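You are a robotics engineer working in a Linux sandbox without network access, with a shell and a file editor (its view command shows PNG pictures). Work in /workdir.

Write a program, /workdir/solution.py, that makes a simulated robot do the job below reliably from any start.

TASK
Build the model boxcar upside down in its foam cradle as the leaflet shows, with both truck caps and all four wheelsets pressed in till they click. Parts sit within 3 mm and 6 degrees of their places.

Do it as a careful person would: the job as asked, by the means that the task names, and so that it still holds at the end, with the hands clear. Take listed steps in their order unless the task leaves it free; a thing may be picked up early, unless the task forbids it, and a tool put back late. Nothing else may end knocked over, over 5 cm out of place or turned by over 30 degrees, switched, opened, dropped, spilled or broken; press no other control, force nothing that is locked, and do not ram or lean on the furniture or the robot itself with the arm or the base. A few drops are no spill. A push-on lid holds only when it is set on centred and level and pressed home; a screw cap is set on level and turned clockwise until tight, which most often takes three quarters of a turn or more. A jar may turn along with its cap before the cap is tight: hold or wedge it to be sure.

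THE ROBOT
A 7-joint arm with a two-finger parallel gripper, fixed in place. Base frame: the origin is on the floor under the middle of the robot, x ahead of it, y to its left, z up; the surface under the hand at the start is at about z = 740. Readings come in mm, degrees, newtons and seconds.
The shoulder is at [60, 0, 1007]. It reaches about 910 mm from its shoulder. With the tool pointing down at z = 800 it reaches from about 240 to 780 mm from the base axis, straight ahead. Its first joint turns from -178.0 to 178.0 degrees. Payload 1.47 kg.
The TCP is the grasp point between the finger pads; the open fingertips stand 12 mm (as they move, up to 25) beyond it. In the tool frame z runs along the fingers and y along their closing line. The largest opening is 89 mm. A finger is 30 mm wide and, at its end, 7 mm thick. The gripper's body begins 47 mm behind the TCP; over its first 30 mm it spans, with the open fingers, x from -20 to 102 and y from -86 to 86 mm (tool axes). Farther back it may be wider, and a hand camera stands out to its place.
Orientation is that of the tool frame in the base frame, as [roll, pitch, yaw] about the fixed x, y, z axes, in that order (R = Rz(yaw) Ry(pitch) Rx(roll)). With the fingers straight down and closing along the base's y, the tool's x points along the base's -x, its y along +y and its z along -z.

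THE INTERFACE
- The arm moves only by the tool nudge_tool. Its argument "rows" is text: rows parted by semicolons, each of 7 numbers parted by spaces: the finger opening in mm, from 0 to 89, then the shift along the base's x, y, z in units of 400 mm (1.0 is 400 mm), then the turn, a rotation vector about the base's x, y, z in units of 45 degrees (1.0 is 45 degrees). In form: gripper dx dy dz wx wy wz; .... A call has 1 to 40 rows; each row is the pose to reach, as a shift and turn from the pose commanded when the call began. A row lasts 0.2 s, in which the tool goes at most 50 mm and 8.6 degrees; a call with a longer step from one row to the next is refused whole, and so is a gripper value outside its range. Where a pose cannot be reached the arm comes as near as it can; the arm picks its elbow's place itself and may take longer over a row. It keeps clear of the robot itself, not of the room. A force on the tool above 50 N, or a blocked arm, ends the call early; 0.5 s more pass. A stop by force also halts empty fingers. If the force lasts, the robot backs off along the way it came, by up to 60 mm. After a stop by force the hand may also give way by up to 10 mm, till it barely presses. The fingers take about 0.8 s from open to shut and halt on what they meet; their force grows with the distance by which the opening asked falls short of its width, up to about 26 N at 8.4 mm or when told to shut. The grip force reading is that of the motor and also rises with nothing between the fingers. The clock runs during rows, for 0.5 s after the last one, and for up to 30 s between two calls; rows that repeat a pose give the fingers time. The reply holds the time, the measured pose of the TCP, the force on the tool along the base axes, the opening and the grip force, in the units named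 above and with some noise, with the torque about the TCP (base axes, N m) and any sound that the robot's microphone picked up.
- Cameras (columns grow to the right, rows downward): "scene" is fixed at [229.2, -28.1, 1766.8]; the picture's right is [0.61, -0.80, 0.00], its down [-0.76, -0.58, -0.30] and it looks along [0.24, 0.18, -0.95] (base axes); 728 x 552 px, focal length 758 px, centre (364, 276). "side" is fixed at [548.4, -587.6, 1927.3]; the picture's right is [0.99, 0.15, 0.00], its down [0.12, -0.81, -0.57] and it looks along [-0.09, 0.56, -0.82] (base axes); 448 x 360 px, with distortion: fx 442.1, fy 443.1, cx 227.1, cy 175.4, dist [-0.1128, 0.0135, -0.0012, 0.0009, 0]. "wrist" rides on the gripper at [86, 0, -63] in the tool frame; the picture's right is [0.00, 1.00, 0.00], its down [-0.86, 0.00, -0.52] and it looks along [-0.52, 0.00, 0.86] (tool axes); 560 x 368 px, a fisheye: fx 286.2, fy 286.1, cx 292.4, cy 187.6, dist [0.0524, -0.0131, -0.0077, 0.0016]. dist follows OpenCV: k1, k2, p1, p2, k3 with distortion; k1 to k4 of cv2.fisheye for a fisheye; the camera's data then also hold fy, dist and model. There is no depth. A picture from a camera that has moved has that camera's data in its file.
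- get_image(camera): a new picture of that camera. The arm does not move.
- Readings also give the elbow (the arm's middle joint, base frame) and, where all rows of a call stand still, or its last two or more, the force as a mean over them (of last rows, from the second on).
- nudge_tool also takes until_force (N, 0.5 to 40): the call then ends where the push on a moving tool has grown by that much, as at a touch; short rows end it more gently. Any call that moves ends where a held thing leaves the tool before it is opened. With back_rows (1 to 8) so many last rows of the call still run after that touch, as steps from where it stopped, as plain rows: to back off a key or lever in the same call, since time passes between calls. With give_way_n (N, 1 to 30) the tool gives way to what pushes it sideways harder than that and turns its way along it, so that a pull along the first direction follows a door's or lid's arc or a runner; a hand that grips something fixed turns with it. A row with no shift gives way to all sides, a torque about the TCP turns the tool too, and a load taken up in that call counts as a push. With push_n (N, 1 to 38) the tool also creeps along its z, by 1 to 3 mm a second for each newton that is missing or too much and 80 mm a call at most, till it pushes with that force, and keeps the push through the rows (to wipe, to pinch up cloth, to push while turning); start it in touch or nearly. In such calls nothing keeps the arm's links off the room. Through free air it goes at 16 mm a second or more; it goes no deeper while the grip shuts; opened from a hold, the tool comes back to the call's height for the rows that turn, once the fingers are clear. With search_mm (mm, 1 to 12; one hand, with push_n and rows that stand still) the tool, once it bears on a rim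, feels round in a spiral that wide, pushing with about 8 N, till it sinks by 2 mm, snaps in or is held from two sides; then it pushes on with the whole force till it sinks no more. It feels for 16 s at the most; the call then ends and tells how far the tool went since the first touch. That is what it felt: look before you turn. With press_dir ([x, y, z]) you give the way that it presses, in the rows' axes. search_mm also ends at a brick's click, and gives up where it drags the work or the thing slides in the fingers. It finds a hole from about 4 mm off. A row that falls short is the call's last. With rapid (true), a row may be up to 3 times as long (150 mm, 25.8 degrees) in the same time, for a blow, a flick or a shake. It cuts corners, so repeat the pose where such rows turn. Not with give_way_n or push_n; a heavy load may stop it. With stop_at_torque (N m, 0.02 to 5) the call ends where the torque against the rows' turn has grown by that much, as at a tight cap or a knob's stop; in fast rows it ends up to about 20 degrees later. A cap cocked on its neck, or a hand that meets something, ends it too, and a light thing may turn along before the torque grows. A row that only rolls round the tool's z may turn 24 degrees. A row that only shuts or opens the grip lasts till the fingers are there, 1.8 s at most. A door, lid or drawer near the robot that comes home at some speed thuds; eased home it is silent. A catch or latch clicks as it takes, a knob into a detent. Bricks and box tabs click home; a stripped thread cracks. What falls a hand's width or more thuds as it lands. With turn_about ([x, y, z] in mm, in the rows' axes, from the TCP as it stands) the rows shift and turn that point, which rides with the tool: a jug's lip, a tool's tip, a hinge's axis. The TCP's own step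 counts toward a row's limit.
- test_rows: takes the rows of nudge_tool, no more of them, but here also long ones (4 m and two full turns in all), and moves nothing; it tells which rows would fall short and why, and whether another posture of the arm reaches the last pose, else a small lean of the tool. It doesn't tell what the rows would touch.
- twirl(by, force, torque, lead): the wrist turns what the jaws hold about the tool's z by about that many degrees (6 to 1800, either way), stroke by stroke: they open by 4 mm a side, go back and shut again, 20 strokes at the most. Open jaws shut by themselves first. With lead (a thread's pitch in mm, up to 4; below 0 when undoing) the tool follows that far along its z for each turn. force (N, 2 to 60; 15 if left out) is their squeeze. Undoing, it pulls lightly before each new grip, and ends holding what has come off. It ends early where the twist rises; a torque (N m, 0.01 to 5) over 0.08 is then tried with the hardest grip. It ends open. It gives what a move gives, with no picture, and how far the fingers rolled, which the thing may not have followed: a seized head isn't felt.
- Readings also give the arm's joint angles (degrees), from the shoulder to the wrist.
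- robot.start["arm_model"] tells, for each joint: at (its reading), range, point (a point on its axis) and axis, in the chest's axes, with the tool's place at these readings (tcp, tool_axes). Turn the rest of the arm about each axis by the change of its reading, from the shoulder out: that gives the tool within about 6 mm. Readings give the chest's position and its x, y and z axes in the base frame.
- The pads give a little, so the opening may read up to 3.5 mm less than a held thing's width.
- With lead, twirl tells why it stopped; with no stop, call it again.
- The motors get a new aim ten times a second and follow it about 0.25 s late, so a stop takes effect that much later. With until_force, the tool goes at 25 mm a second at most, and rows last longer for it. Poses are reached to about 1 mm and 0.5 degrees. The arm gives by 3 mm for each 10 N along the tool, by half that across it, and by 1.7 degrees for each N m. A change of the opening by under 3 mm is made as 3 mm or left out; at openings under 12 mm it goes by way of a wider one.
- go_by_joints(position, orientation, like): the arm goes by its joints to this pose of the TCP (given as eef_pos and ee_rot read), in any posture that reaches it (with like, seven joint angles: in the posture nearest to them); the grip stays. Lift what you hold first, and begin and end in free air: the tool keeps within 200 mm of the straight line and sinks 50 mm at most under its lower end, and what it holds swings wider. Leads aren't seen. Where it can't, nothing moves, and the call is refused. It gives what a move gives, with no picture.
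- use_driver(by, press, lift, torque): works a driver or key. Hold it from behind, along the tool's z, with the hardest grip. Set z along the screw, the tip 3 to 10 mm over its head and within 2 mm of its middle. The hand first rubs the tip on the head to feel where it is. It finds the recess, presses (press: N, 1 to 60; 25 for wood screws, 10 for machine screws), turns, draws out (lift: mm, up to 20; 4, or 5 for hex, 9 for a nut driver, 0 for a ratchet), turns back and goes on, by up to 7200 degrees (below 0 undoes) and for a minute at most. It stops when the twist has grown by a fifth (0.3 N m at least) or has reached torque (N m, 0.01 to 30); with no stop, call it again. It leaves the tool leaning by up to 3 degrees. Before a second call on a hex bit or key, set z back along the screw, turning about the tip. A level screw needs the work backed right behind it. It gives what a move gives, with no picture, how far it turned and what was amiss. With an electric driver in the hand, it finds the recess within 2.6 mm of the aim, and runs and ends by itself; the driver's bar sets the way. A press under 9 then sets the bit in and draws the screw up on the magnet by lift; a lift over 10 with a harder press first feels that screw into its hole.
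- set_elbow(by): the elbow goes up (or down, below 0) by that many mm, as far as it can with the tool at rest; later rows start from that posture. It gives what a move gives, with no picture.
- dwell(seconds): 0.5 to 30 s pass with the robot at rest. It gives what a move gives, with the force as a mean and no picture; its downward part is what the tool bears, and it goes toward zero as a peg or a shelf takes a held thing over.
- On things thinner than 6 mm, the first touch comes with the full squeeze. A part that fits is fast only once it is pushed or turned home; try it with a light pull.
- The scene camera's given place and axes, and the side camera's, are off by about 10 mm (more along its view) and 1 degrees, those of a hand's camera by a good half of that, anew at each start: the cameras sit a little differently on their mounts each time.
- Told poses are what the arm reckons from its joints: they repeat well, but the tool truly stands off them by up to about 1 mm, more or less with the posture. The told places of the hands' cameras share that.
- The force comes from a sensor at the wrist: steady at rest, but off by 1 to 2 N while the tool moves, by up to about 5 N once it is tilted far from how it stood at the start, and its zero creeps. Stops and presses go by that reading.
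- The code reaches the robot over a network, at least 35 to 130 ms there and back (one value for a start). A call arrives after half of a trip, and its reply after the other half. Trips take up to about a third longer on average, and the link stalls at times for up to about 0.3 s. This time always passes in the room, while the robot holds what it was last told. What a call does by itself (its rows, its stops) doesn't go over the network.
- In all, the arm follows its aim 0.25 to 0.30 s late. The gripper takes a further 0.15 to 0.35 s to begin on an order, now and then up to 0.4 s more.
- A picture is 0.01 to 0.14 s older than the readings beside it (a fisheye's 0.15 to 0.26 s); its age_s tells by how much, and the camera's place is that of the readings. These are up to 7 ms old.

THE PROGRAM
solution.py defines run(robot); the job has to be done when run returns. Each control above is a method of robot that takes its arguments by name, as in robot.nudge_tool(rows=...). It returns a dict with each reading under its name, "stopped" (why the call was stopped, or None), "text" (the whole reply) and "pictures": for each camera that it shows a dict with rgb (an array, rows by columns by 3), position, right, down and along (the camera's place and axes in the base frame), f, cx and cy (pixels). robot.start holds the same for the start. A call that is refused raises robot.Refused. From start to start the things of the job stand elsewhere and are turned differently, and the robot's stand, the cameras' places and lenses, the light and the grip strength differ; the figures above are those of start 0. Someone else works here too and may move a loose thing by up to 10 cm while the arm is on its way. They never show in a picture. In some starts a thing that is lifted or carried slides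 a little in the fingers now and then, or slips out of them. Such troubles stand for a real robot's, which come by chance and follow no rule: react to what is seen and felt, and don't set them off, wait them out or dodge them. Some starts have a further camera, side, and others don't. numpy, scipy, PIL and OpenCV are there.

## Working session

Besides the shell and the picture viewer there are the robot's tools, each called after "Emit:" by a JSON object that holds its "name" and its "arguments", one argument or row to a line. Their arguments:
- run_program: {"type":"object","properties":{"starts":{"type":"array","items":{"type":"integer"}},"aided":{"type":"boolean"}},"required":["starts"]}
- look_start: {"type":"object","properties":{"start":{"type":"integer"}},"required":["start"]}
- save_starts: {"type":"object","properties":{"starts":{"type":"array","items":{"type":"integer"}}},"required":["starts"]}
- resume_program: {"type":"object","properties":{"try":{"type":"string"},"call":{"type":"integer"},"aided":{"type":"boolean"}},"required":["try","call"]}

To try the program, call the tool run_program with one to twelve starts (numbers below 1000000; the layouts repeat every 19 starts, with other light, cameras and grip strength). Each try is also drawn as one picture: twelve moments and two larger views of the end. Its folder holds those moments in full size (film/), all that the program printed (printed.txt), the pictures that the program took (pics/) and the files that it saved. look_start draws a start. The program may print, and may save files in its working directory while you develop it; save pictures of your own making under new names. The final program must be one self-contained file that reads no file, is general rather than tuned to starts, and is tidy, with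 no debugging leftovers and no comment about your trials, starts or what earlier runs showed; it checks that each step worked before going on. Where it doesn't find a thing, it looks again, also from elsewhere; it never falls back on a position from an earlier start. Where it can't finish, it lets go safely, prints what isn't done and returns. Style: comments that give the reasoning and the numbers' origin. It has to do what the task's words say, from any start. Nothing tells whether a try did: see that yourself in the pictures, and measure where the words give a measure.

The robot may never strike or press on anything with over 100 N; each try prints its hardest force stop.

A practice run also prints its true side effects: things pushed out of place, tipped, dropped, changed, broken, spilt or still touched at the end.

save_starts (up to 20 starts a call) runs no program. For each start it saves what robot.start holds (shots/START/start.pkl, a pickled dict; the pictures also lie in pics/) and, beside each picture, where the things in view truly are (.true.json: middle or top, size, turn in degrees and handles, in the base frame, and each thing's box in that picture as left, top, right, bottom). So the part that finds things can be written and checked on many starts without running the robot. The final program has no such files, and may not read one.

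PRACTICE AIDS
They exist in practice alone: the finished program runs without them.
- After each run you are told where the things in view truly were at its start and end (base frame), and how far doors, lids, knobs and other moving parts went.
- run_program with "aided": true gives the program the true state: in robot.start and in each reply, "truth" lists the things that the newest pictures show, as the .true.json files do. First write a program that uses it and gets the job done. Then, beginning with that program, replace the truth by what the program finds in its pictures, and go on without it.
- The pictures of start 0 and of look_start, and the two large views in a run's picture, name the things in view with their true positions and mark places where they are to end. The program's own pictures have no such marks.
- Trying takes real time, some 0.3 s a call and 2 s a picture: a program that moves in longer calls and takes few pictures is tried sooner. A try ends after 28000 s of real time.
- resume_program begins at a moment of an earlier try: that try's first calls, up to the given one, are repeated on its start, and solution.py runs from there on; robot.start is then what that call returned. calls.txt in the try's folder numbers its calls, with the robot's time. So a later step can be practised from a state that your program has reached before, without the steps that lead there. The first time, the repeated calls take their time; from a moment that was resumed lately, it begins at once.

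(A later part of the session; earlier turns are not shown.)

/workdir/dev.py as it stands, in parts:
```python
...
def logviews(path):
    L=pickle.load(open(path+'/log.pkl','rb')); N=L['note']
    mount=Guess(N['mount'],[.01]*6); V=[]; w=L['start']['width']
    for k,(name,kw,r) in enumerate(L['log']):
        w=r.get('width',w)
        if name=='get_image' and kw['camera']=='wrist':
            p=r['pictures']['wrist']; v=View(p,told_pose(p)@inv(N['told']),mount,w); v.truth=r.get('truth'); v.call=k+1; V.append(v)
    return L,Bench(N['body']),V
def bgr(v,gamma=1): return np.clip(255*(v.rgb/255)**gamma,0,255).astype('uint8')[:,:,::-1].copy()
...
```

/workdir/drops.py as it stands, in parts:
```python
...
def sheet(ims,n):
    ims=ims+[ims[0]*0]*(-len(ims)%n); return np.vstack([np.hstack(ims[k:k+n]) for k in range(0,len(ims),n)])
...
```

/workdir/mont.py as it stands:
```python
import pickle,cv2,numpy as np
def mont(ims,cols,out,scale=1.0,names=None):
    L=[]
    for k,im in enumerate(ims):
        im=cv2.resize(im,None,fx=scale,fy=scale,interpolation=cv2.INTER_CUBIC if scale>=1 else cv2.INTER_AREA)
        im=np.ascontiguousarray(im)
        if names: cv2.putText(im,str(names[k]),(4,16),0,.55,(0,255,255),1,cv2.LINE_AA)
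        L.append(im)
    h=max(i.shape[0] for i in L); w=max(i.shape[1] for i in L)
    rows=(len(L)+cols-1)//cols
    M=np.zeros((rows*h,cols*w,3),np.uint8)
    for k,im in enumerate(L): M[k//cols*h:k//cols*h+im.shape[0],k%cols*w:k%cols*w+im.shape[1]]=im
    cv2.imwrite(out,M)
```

View /workdir/runs/022_start203/film.png

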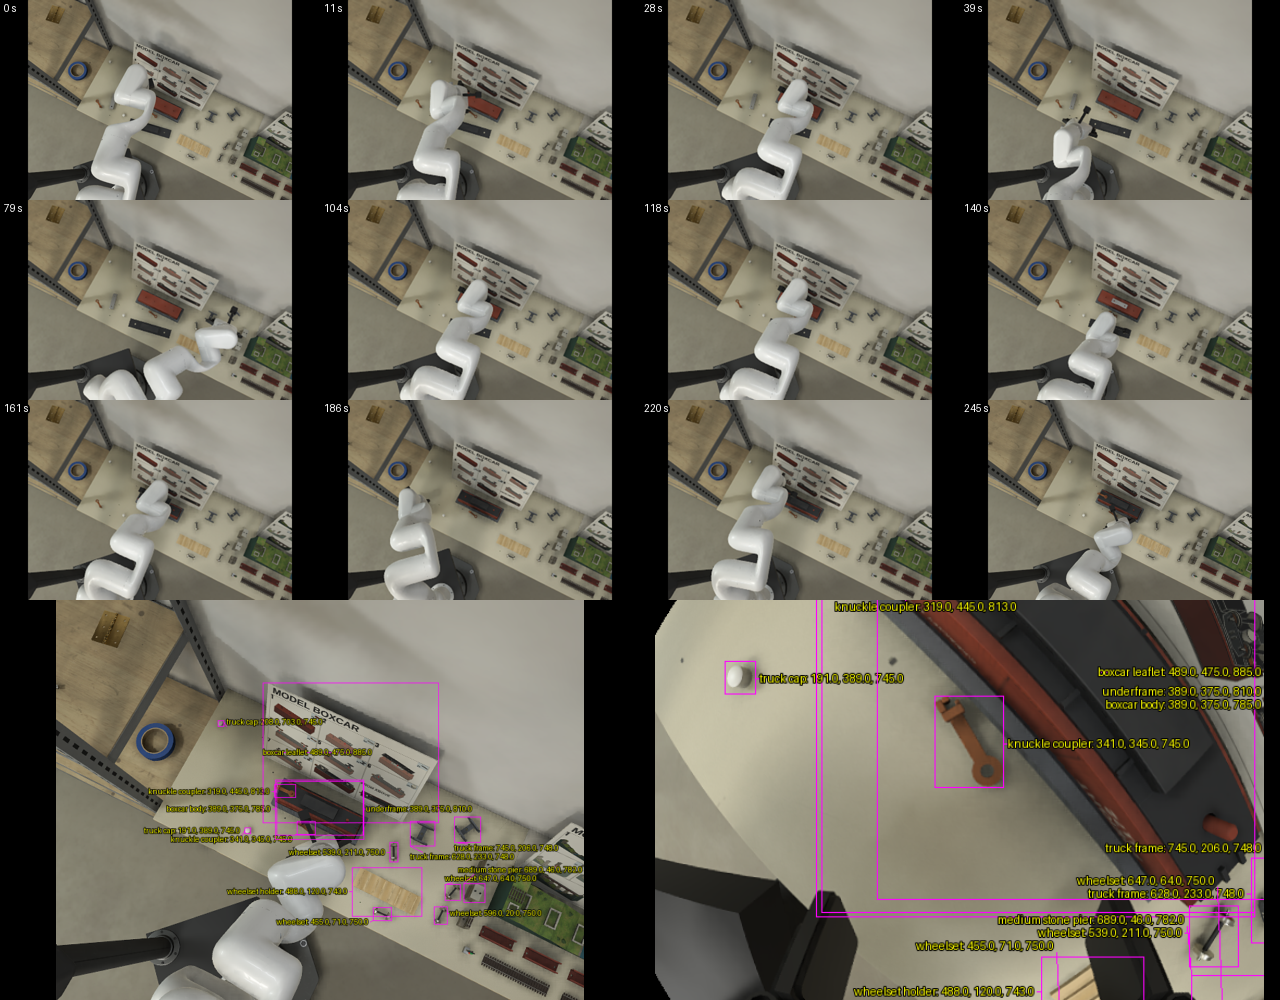

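```bash
cd /workdir && grep -n -v -E "^[0-9]+ (off|down|shut)" runs/022_start200/dev.txt | sed -n '55,130p' | cut -c1-190
```

```text
98:287 measure slack [ 0.87 -0.65  0.17  0.01] body 0.88 truck [(-0.2, 0.87)] hand [-0.42 -0.72 -0.1   0.13  0.    0.22] 0.75
100:290 measure slack [ 0.89 -0.52  0.11 -0.03] body 0.93 truck [(-0.1, 0.87)] hand [ 0.06 -0.73 -0.29  0.33 -0.    0.51] 0.72
102:291 sunk wheelset at the left end -0.56
103:297 check wheelset at the left end slack [ 0.81 -0.18 -0.07 -0.03] body 0.91 truck [(-0.3, 0.78)] [-0.43  0.42  0.2   0.98  0.   -0.84] 0.79
104:307 press wheelset at the left end -0.3 15.5 ['snap'] -2.3
105:312 approach wheelset w37.4 turn 0 tilt 12 slide 0 skew 0 moved [-0.38  0.3   0.03  1.09 -0.   -0.66] agree 0.79 True
108:322 measure slack [ 0.8  -1.11  0.17 -0.09] body 0.90 truck [(-0.2, 0.78)] hand [ 0.99 -0.99 -0.22 -0.56  0.   -0.12] 0.81
110:325 measure slack [ 0.98 -1.2   0.06 -0.12] body 0.96 truck [(-0.2, 0.79)] hand [ 1.54 -1.   -0.51 -0.21 -0.    0.23] 0.74
112:328 measure slack [ 1.06 -0.98  0.06 -0.11] body 0.94 truck [(-0.9, 0.8)] hand [ 1.53 -1.   -0.54 -0.32  0.    0.14] 0.75
114:331 measure slack [ 0.96 -1.02  0.17 -0.1 ] body 0.88 truck [(-0.7, 0.77)] hand [ 1.59 -0.97 -0.57 -0.27  0.    0.26] 0.75
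116:333 sunk wheelset at the left end -0.85
117:340 check wheelset at the left end slack [ 0.68 -0.97  0.09 -0.13] body 0.90 truck [(-0.5, 0.83)] [ 0.2   0.31  0.72 -2.04  0.    1.38] 0.64
118:350 press wheelset at the left end -0.1 15.5 ['snap'] -2.0
119:355 approach wheelset w37.4 turn 0 tilt 34 slide 0 skew 0 moved [-2.   -1.13  0.26 -0.08 -0.    1.19] agree 0.78 True
120:358 approach wheelset w21 turn 270 tilt 12 slide 0 skew 0 moved [ 0.65  1.16 -0.13 -0.02  0.   -0.69] agree 0.8 True
123:367 set down [121.77 -86.88  28.25] True 0.3 20.8
124:373 approach wheelset w21 turn 270 tilt 34 slide 5 skew 0 moved [ 0.52  0.21 -0.57 -1.88 -0.   -0.18] agree 0.8 True
127:388 set down [ 130.74 -102.28   29.76] True 11.4 20.4
128:394 approach wheelset w37.4 turn 0 tilt 12 slide 0 skew 0 moved [-5.92 -0.5  -1.18 -2.36 -0.08  3.89] agree 0.37 False
129:397 approach wheelset w37.4 turn 0 tilt 0 slide 0 skew 0 moved [-7.34 -2.31 -1.75  0.35 -0.02 -8.48] agree 0.38 False
130:400 search wheelset [ 120. -104.] 1
131:403 approach wheelset w37.4 turn 180 tilt 0 slide 0 skew 0 moved [ 0.84 -0.19  0.58 -1.79  0.    1.45] agree 0.66 True
134:413 measure slack [ 0.63  1.21  0.22 -0.08] body 0.89 truck [(0.3, 0.34)] hand [-0.02  0.74 -0.23  0.48  0.   -0.01] 0.74
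136:416 measure slack [ 0.7   1.02  0.15 -0.06] body 0.91 truck [(0.3, 0.4)] hand [-0.3   0.7  -0.18  0.17 -0.    0.17] 0.68
138:417 sunk wheelset at the right end 12.87
139:420 measure slack [ 0.67  1.01  0.23 -0.07] body 0.91 truck [(0.3, 0.36)] hand [-0.15  0.73 -0.17  0.37  0.    0.05] 0.69
141:423 measure slack [ 0.58  1.02  0.08 -0.04] body 0.89 truck [(0.3, 0.35)] hand [ 0.3   0.71 -0.19  0.42  0.   -0.11] 0.68
143:426 measure slack [ 0.54  1.14  0.11 -0.05] body 0.86 truck [(0.3, 0.34)] hand [ 0.17  0.56 -0.08  0.32 -0.   -0.04] 0.62
145:429 measure slack [ 0.48  1.06  0.09 -0.04] body 0.87 truck [(0.3, 0.4)] hand [ 0.52  0.49 -0.33  0.08 -0.   -0.09] 0.62
147:431 sunk wheelset at the right end 11.99
148:434 measure slack [ 0.44  1.05  0.16 -0.09] body 0.81 truck [(0.3, 0.37)] hand [ 0.38  0.56 -0.07  0.54  0.   -0.12] 0.66
150:437 measure slack [ 0.29  0.93  0.04 -0.08] body 0.87 truck [(0.3, 0.35)] hand [0.27 0.56 0.08 0.49 0.   0.09] 0.7
152:440 measure slack [ 0.32  1.13  0.01 -0.08] body 0.90 truck [(0.3, 0.36)] hand [ 0.22  0.57  0.16  0.47  0.   -0.02] 0.69
154:443 measure slack [ 0.11  0.96  0.12 -0.06] body 0.89 truck [(0.3, 0.36)] hand [ 0.31  0.52  0.11  0.43 -0.   -0.03] 0.69
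156:445 sunk wheelset at the right end 12.15
157:448 measure slack [ 0.04  1.02  0.11 -0.07] body 0.88 truck [(0.3, 0.33)] hand [0.15 0.56 0.01 0.39 0.   0.14] 0.67
159:451 measure slack [ 0.03  1.04 -0.01 -0.07] body 0.88 truck [(0.3, 0.33)] hand [0.26 0.6  0.06 0.53 0.   0.08] 0.69
161:454 measure slack [ 0.1   1.07  0.03 -0.08] body 0.89 truck [(0.3, 0.32)] hand [ 0.28  0.59  0.06  0.46  0.   -0.1 ] 0.66
163:457 measure slack [ 0.13  0.93  0.01 -0.05] body 0.89 truck [(0.3, 0.34)] hand [ 0.41  0.55 -0.02  0.47 -0.   -0.16] 0.67
165:459 sunk wheelset at the right end 12.19
166:463 set down [ 60.   -89.    38.14] True 3.2 37.6
167:470 search wheelset [ 60. -89.] 1
168:473 approach wheelset w37.4 turn 0 tilt 12 slide 0 skew 0 moved [-0.64 -0.29 -0.17 -2.87 -0.   -0.56] agree 0.8 True
169:476 approach wheelset w37.4 turn 180 tilt 0 slide 0 skew 0 moved [  2.73  -4.45  -0.34   0.99  -0.06 -10.8 ] agree 0.58 False
170:479 approach wheelset w37.4 turn 0 tilt 43 slide 0 skew 0 moved [ 0.76 -0.04  0.22  1.02  0.01  0.95] agree 0.78 True
173:488 measure slack [ 0.05  0.86  0.23 -0.09] body 0.88 truck [(0.3, 0.35)] hand [ 0.34 -0.85 -4.4  -0.51  0.    0.05] 0.73
175:491 measure slack [ 0.04  0.98  0.24 -0.07] body 0.89 truck [(0.3, 0.33)] hand [ 0.02 -0.73 -4.77 -0.38  0.    0.09] 0.65
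177:494 measure slack [ 0.11  1.23  0.23 -0.08] body 0.90 truck [(0.3, 0.33)] hand [ 0.22 -0.8  -4.67 -0.47  0.   -0.02] 0.65
179:495 sunk wheelset at the right end 10.91
180:498 measure slack [-0.06  1.18  0.3  -0.1 ] body 0.88 truck [(0.3, 0.33)] hand [-0.09 -0.74 -4.9  -0.42  0.    0.07] 0.64
182:501 measure slack [-0.13  1.23  0.38 -0.08] body 0.89 truck [(0.3, 0.35)] hand [-0.28 -0.66 -5.06 -0.35  0.    0.02] 0.67
184:502 sunk wheelset at the right end 10.32
185:505 measure slack [ 0.01  1.01  0.32 -0.07] body 0.89 truck [(0.3, 0.33)] hand [-0.23 -0.66 -5.01 -0.36  0.   -0.09] 0.61
187:508 measure slack [-0.03  0.95  0.23 -0.07] body 0.90 truck [(0.3, 0.34)] hand [ 0.23 -0.87 -4.48 -0.7   0.   -0.18] 0.67
189:511 measure slack [-0.08  1.12  0.22 -0.08] body 0.90 truck [(0.3, 0.35)] hand [ 0.04 -0.82 -4.76 -0.53  0.   -0.07] 0.64
191:514 measure slack [-0.18  1.13  0.09 -0.07] body 0.90 truck [(0.3, 0.32)] hand [-0.18 -0.66 -4.97 -0.33  0.   -0.1 ] 0.63
193:515 sunk wheelset at the right end 8.7
194:518 measure slack [-0.18  0.97  0.18 -0.08] body 0.88 truck [(0.3, 0.32)] hand [-0.31 -0.54 -3.44 -0.33  0.   -0.23] 0.57
196:521 measure slack [-0.22  1.07  0.16 -0.07] body 0.85 truck [(0.3, 0.33)] hand [-0.04 -0.53 -3.99 -0.16  0.   -0.05] 0.6
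198:522 sunk wheelset at the right end 9.79
199:526 set down [ 43.76 -98.57  30.71] True -0.4 37.2
200:532 approach wheelset w37.4 turn 0 tilt 0 slide 0 skew 0 moved [-7.87  1.61  0.73  0.42 -0.03 -8.52] agree 0.33 False
201:535 search wheelset [ 225. -119.] 2
202:538 approach wheelset w37.4 turn 180 tilt 0 slide 0 skew 0 moved [ 0.85 -0.29  0.38  0.1   0.   -0.32] agree 0.79 True
205:547 measure slack [-0.11  1.05  0.25 -0.08] body 0.86 truck [(0.3, 0.31)] hand [-1.24  0.64 -0.12  0.04  0.    0.51] 0.81
207:550 measure slack [-0.06  0.96  0.15 -0.09] body 0.90 truck [(0.3, 0.32)] hand [-0.95  0.7  -0.41  0.2   0.    0.32] 0.77
209:551 sunk wheelset at the right end 13.37
210:554 measure slack [-0.1   0.88  0.3  -0.1 ] body 0.88 truck [(0.3, 0.33)] hand [-0.79  0.77 -0.58  0.23  0.    0.13] 0.77
212:557 measure slack [-0.04  1.04  0.24 -0.06] body 0.85 truck [(0.3, 0.35)] hand [-0.77  0.74 -0.55  0.07 -0.    0.36] 0.77
214:558 sunk wheelset at the right end 11.94
215:561 measure slack [-0.27  1.1   0.16 -0.06] body 0.86 truck [(0.3, 0.33)] hand [-0.8   0.63 -0.05  0.88  0.    0.03] 0.74
217:564 measure slack [-0.22  0.8   0.15 -0.06] body 0.89 truck [(0.3, 0.33)] hand [-0.58  0.65  0.09  0.76 -0.    0.19] 0.76
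219:565 sunk wheelset at the right end 12.7
220:568 measure slack [-0.22  0.85  0.17 -0.06] body 0.90 truck [(0.3, 0.31)] hand [-0.76  0.6  -0.09  0.9   0.    0.05] 0.71
222:571 measure slack [-0.06  1.13  0.07 -0.09] body 0.89 truck [(0.3, 0.32)] hand [-0.71  0.64 -0.17  1.11  0.    0.  ] 0.73
224:572 sunk wheelset at the right end 12.43
```

View /workdir/runs/022_start200/film.png

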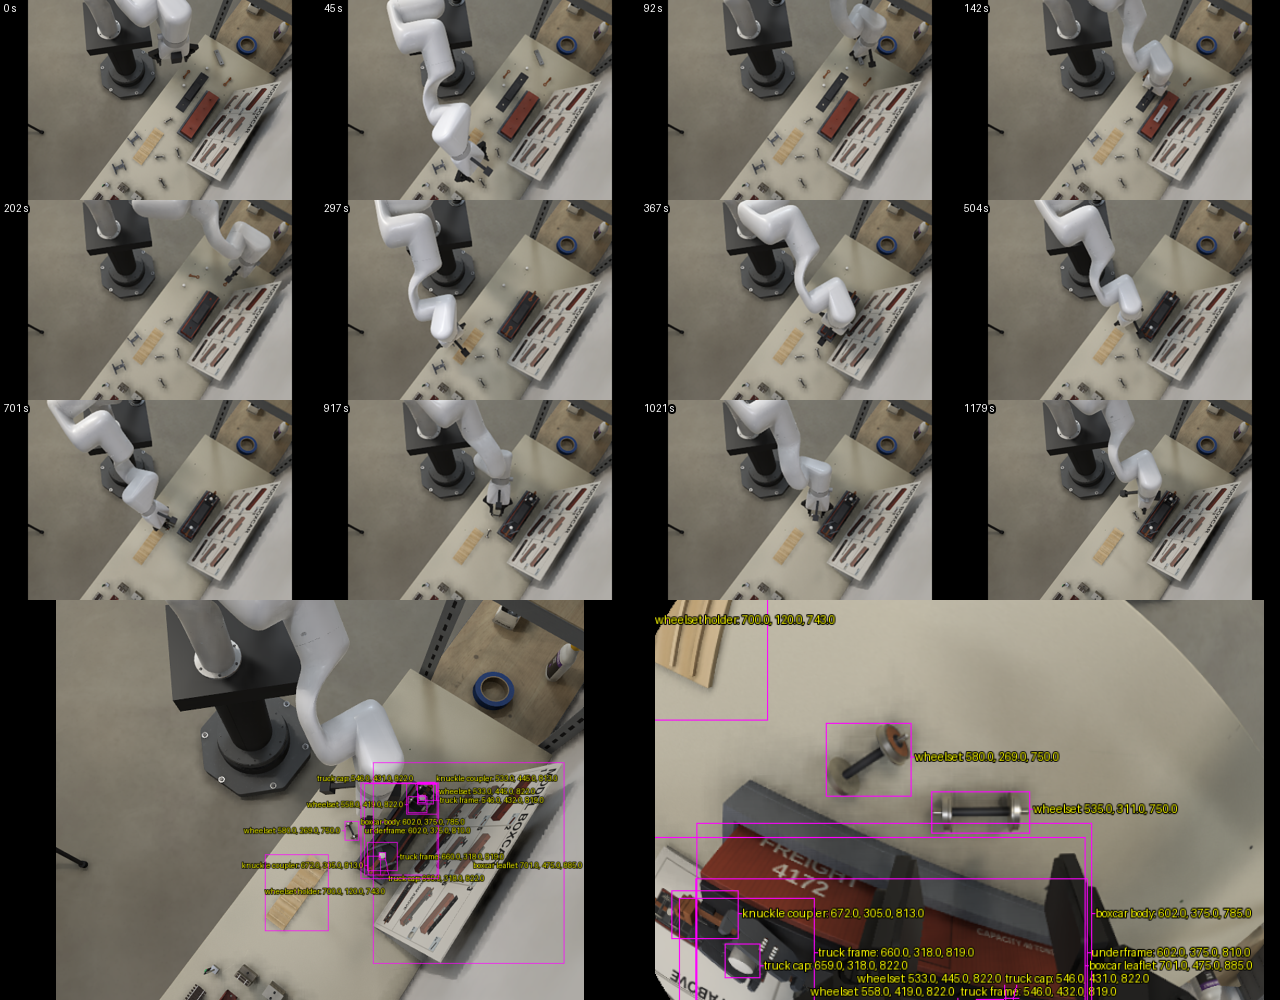

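```bash
cd /workdir && grep -v -E "^[0-9]+ (off|down|shut)" runs/022_start200/dev.txt | sed -n '36,54p' | cut -c1-190; cat > t_pics.py <<'E'
from dev import *
from drops import sheet
L,b,V=logviews(sys.argv[1]); calls=eval(sys.argv[2]); ims=[]
for v in V:
    if v.call in calls:
        im=bgr(v,.7); cv2.putText(im,str(v.call),(3,22),0,.8,(0,0,255),2); ims.append(cv2.resize(im,None,fx=float(sys.argv[4]) if sys.argv[4:] else .75,fy=float(sys.argv[4]) if sys.argv[4:] else .75,interpolation=cv2.INTER_AREA))
cv2.imwrite('v/a.png',sheet(ims,int(sys.argv[3])))
E
python t_pics.py runs/022_start200 "list(range(255,300))+[322,340,403,413]" 3
```

```text
196 measure slack [ 0.85  0.02  0.26 -0.05] body 0.94 truck [] hand [ 1.55 -0.7   0.23 -0.14 -0.65  0.15] 0.86
199 measure slack [ 0.71  0.07  0.26 -0.04] body 0.94 truck [] hand [ 1.53 -0.72  0.22 -0.24 -0.62  0.18] 0.87
202 measure slack [ 0.86  0.09  0.14 -0.05] body 0.94 truck [] hand [ 1.54 -0.71  0.23 -0.24 -0.64  0.16] 0.86
204 sunk truck frame at the right end 0.3
210 check truck frame at the right end slack [ 0.86  0.27  0.1  -0.05] body 0.86 truck [] [-0.    0.16  0.3  -0.23 -0.43  0.23] 0.88
214 approach truck cap w14 turn 105 tilt 0 slide 0 skew 0 moved [ 0.22 -0.32 -0.07 -0.   -0.   -9.98] agree 0.87 True
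223 measure slack [ 0.9  -0.06  0.15 -0.06] body 0.88 truck [(-0.3, 0.89)] hand [-0.15 -0.69  0.1   0.09  0.1   0.  ] 0.89
226 measure slack [ 0.93 -0.33  0.16 -0.07] body 0.93 truck [(-0.1, 0.89)] hand [-0.3  -1.05 -0.13  0.07  0.04 -0.  ] 0.83
229 measure slack [ 1.18 -0.17  0.15 -0.07] body 0.93 truck [(-0.3, 0.88)] hand [-0.31 -1.   -0.12  0.07  0.05 -0.  ] 0.83
230 sunk truck cap at the left end -0.37
236 check truck cap at the left end slack [ 0.84 -0.04  0.07 -0.06] body 0.91 truck [(-0.0, 0.87)] [ 0.06 -0.12  0.7   0.05  0.19  0.  ] 0.98
243 press truck cap at the left end 1.8 11.0 ['snap'] 0.3
248 approach truck cap w14 turn 75 tilt 0 slide 0 skew 0 moved [ -0.08  -0.07  -0.04  -0.    -0.   -18.69] agree 0.82 True
257 measure slack [ 0.88  0.57  0.2  -0.09] body 0.84 truck [(0.3, 0.87)] hand [ 0.27 -0.62 -0.19  0.04  0.07 -0.  ] 0.88
260 measure slack [ 0.92  0.33  0.33 -0.11] body 0.79 truck [(0.2, 0.85)] hand [ 0.32 -0.58 -0.18  0.06  0.02 -0.  ] 0.88
261 sunk truck cap at the right end 0.26
267 check truck cap at the right end slack [ 0.97  0.53  0.18 -0.09] body 0.94 truck [(0.3, 0.83)] [ 0.    0.04  1.09 -0.13  0.28 -0.  ] 0.97
273 press truck cap at the right end 1.9 9.5 ['snap'] 0.5
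278 approach wheelset w37.4 turn 0 tilt 0 slide 0 skew 0 moved [-0.61 -1.04 -0.1  -0.2   0.05  0.21] agree 0.78 True
```

View /workdir/v/a.png

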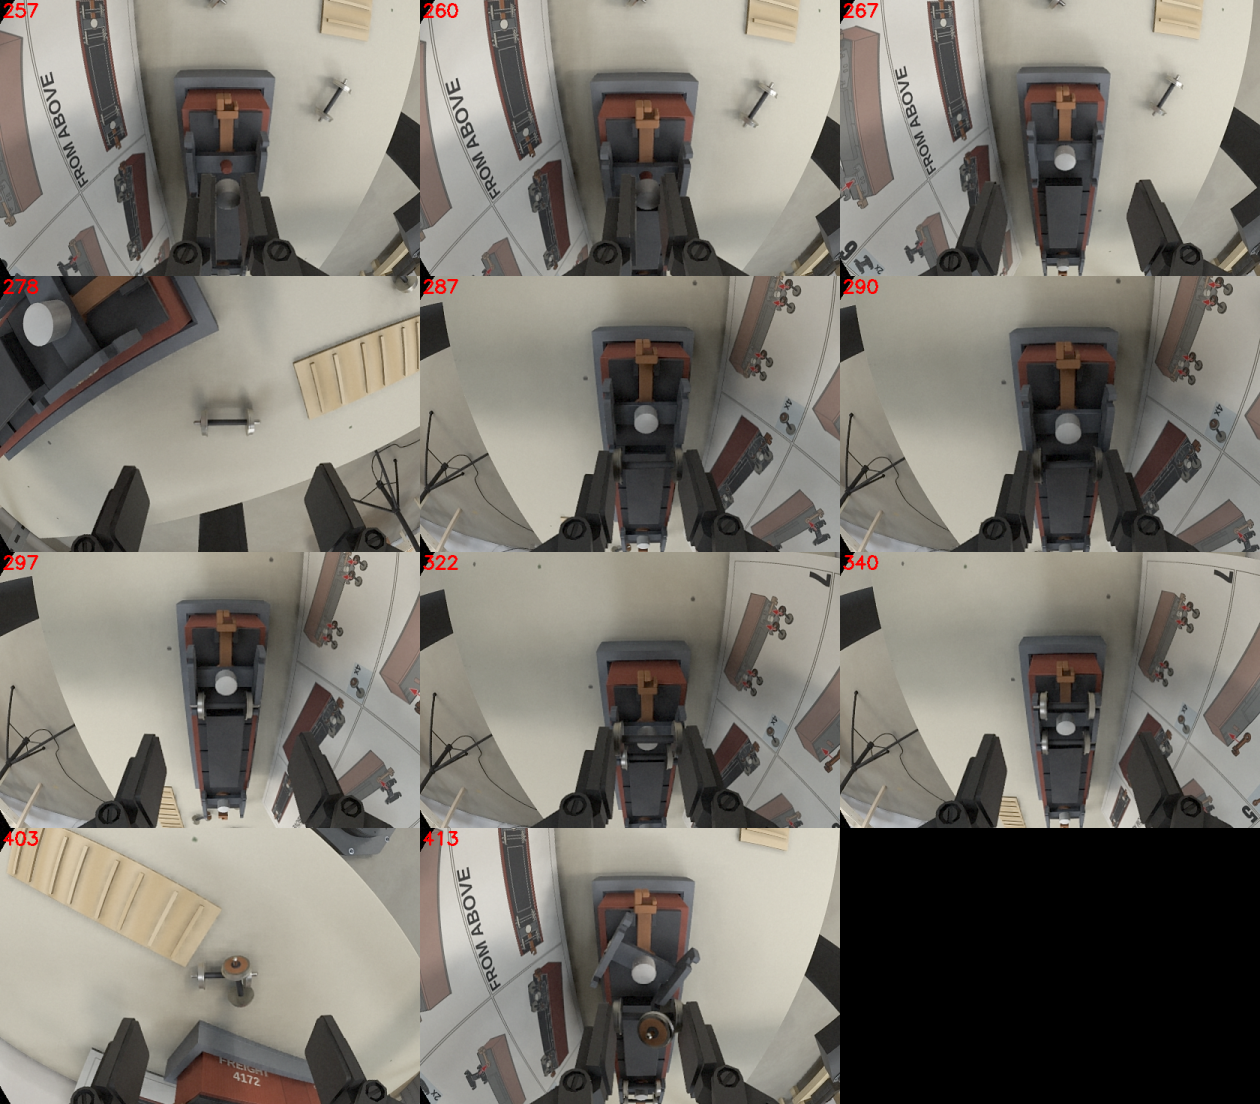

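```bash
cd /workdir && python t_pics.py runs/022_start200 "list(range(345,401))" 3
```

```text
(no output)
```

View /workdir/v/a.png

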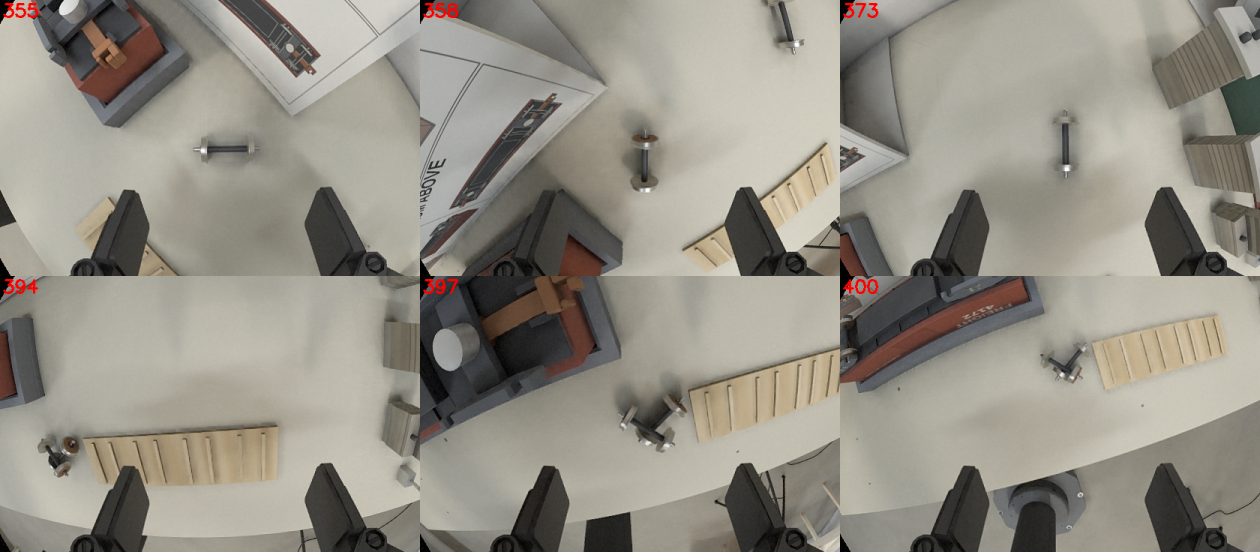

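```bash
cd /workdir && grep -H "drag" runs/*/dev.txt | cut -c1-200; grep -c "set down" runs/02[02]*/dev.txt | tr '\n' ' ' | sed 's/runs\///g; s/\/dev.txt//g'; echo; python drops.py; cat cases.py t_grasp.py; ls shots | wc -l
```

```text
runs/020_start40/dev.txt:88 drag underframe [-72.44  19.41   0.  ] None [-73.07  19.29   0.89]
runs/020_start60/dev.txt:49 drag steel weight [-75.   0.   0.] None [-75.99  -0.12   0.44]
runs/020_start65/dev.txt:126 drag coupler [-75.   0.   0.] None [-80.14  -0.39  -2.08]
runs/020_start65/dev.txt:141 drag coupler [-75.   0.   0.] None [-75.29   0.01  -0.07]
020_start40:4 020_start53:6 020_start58:3 020_start60:0 020_start61:1 020_start63:1 020_start64:1 020_start65:0 020_start66:9 020_start69:2 020_start70:2 020_start71:2 022_start200:7 022_start201:2 022_start202:3 022_start203:0 022_start204:0 022_start205:1 022_start206:3 022_start207:3 022_start208:2 022_start209:2 022_start210:2 022_start211:2 
0 72 truck frame [-80.   1. 119.] [-80.   0.  79.] 0 4
1 72 truck frame [ 80. -85. 119.] [ 81. -89.   8.] 0 4
2 72 truck cap [-100.  -96.   72.] [-139. -118.    5.] 0 4
3 72 wheelset [137. -62. 135.] [147.  -6.  10.] 80 4
4 74 coupler [-131.   -1.  116.] [-214.    8.    5.] 0 4
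5 74 coupler [  39. -123.   72.] [  8. -77.   5.] 0 4
6 74 truck frame [-56. -85.  73.] [-20. -94.  10.] 6 4
7 74 truck frame [ 79. -36. 119.] [ 87. -85.   8.] 0 4
8 74 truck cap [-80. -85. 120.] [-140. -104.    5.] 0 4
9 74 wheelset [ 246. -112.  102.] [ 322. -168.   11.] 4 4
10 75 wheelset [-59.  -1. 124.] [-62.   1.  82.] 10 4
11 76 coupler [-126.   -0.  117.] [-193.   11.    3.] 170 4
12 76 coupler [130. -24. 117.] [118. -63.   3.] 170 4
13 76 truck frame [ -23. -110.   72.] [   3. -119.    8.] 0 4
14 76 truck frame [ 80. -84. 119.] [ 90. -89.   8.] 0 4
15 76 truck cap [-80. -86. 120.] [-115.  -84.    5.] 0 4
16 76 truck cap [  7. -85.  72.] [-18. -85.   5.] 0 4
17 76 wheelset [ 98.   1. 124.] [102.   1.  78.] 15 4
18 78 wheelset [-61.  -8. 124.] [-61.  -5.  85.] 37 4
19 79 steel weight [ -6.   2. 105.] [-9.  9. 73.] 25 4
20 79 underframe [   0. -144.  110.] [  11. -141.   18.] 9 4
21 79 coupler [-130.  -85.  118.] [-101.  -96.    5.] 0 4
22 79 coupler [ 38. -99.  72.] [-32. -79.  31.] 9 4
23 79 truck frame [ 10. -85.  72.] [124. -77.  19.] 27 4
24 79 truck cap [-80. -61. 119.] [-80. -76.   7.] 86 4
"""offline cases from run logs: table views, in-hand views, check views"""
from lay import *
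import re
def tool_of(r): return pose(r['eef_pos'],Rotation.from_euler('xyz',r['ee_rot'],degrees=True).as_matrix())
K={k.name:k for k in KINDS}
def truth_of(s):
    T={}
    for d in os.listdir('shots'):
        if int(d)%19==s%19:
            for x in glob.glob(f'shots/{d}/pics/*.true.json'):
                for t in json.load(open(x))['things']: T[(t['name'],tuple(t['centre']))]=t
    return true_things(list(T.values()))
def make(pats,out):
    C=[]
    for run in sorted(sum((glob.glob(f'runs/{p}*') for p in pats),[])):
        if not os.path.exists(run+'/log.pkl'): continue
        L=pickle.load(open(run+'/log.pkl','rb')); N=L['note']
        if 'fits' not in N: continue
        truth=truth_of(int(run.split('start')[1])); fits={f[0]:f for f in N['fits']}; cur=None
        def view(c):
            p=L['log'][c-1][2]['pictures']['wrist']; w=[r['width'] for _,_,r in L['log'][:c] if 'width' in r][-1]
            return dict(p=p,tool=told_pose(p)@inv(N['told']),mount=N['mount'],w=w,body=N['body'],run=run[5:],call=c)
        for l in open(run+'/dev.txt'):
            c,what=l.split()[:2]; 
            if not c.isdigit(): continue
            c=int(c)
            if what=='approach':
                kind=[k for k in K if f'approach {k} ' in l][0]; v=view(c); at=apply(v['tool'],(0,0,45+22))
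                w,turn,tilt,slide,skew=[float(x) for x in re.search(r'w([\d.]+) turn (\S+) tilt (\S+) slide (\S+) skew (\S+)',l).groups()]
                t=min([t for t in truth if t.kind.name==kind],key=lambda t:norm(t.middle()-at),default=None)
                ok=t is not None and norm((t.middle()-at)[:2])<30
                cur=dict(kind=kind,T=t.T if ok else None,grasp=(w,turn,tilt,slide,skew))
                if ok: C.append(dict(v,type='table',kind=kind,T=t.T))
            if what=='shut': cur['tool']=tool_of(L['log'][c-1][2])
            if what=='measure':
                f=fits[c]; C.append(dict(view(c),type='hand',kind=cur['kind'],grasp=cur['grasp'],T=None if cur['T'] is None else inv(cur['tool'])@cur['T'],fit=f))
            if what=='check': C.append(dict(view(c),type='check',kind=fits[c][4],fit=fits[c],line=l))
    pickle.dump(C,open(out,'wb')); print(len(C))
def view_of(c): return View(c['p'],c['tool'],Guess(c['mount'],[.01]*6),c['w'])
def err(kind,T,truth):
    if kind.period==0: return np.r_[(T-truth)[:3,3],0,0,0]
    return min((untwist(inv(truth@flat(yaw=y))@T) for y in range(0,360,kind.period)),key=lambda e:abs(e[5]))
if __name__=='__main__': make(sys.argv[2:],sys.argv[1])
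from lay import *
def why(t,b):
    obs=b.blocks(without=[t]); best=[]
    for g in grasps_of(t.kind):
        best.append((room_for(g.tool(t.T),g.span+6,obs),g))
    r,g=max(best,key=lambda x:x[0]); tool=g.tool(t.T)
    H=Posture(tool).blocks(g.span+6)
    C=np.array([[clearance(H[i:i+1],obs[j:j+1]) for j in range(len(obs))] for i in range(len(H))])
    i,j=np.unravel_index(C.argmin(),C.shape)
    return 'NONE %s %s yaw %d r %d room %.1f hand %d obst %d'%(t.kind.name,apply(inv(b.frame),t.middle())[:2].round(),wrap(yaw_of(t.T)-yaw_of(b.frame)),norm((t.middle()-SHOULDER)[:2]),r,i,j)
def full():
    from cases import truth_of
    ref=pickle.load(open('v/ref.pkl','rb')); B=layouts(); out={}
    for s in range(19):
        b=Bench(ref[s][0]); b.leaflet=[x.leaflet for k,x in B.items() if k%19==s and x.leaflet is not None][0]; b.things=truth_of(s); out[s]=b
    return out
if __name__=='__main__':
  for s,b in full().items():
    out=[];t0=time.time(); n=len(b.things)
    for kind in (WEIGHT,UNDERFRAME,COUPLER,TRUCK,CAP,WHEELSET):
        while any(t.kind is kind and not t.fitted for t in b.things):
            R=[(ranked_grasps(t,b),t) for t in b.things if t.kind is kind and not t.fitted]
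            G,t=min(R,key=lambda x:x[0][0][0] if x[0] else 1e9)
            if not G: out.append(why(t,b))
            elif G[0][0]>25:
                g=G[0][1]; out.append('%s %s o%d c%d'%(t.kind.name[-7:],str(g).replace('turn ','').replace('tilt ','t').replace('slide ','s').replace('skew ','k'),G[0][2]-g.span,G[0][0]))
            b.things.remove(t)
        for T in {WEIGHT:[flat()],UNDERFRAME:[flat()],TRUCK:[flat(80,0,7),flat(-80,0,7)],COUPLER:[flat(80,0,3.7),flat(-80,0,3.7,180)]}.get(kind,[]): b.things.append(Thing(kind,b.body@T,fitted=True))
    print(s,n,round(time.time()-t0,1),'; '.join(out))
79
```

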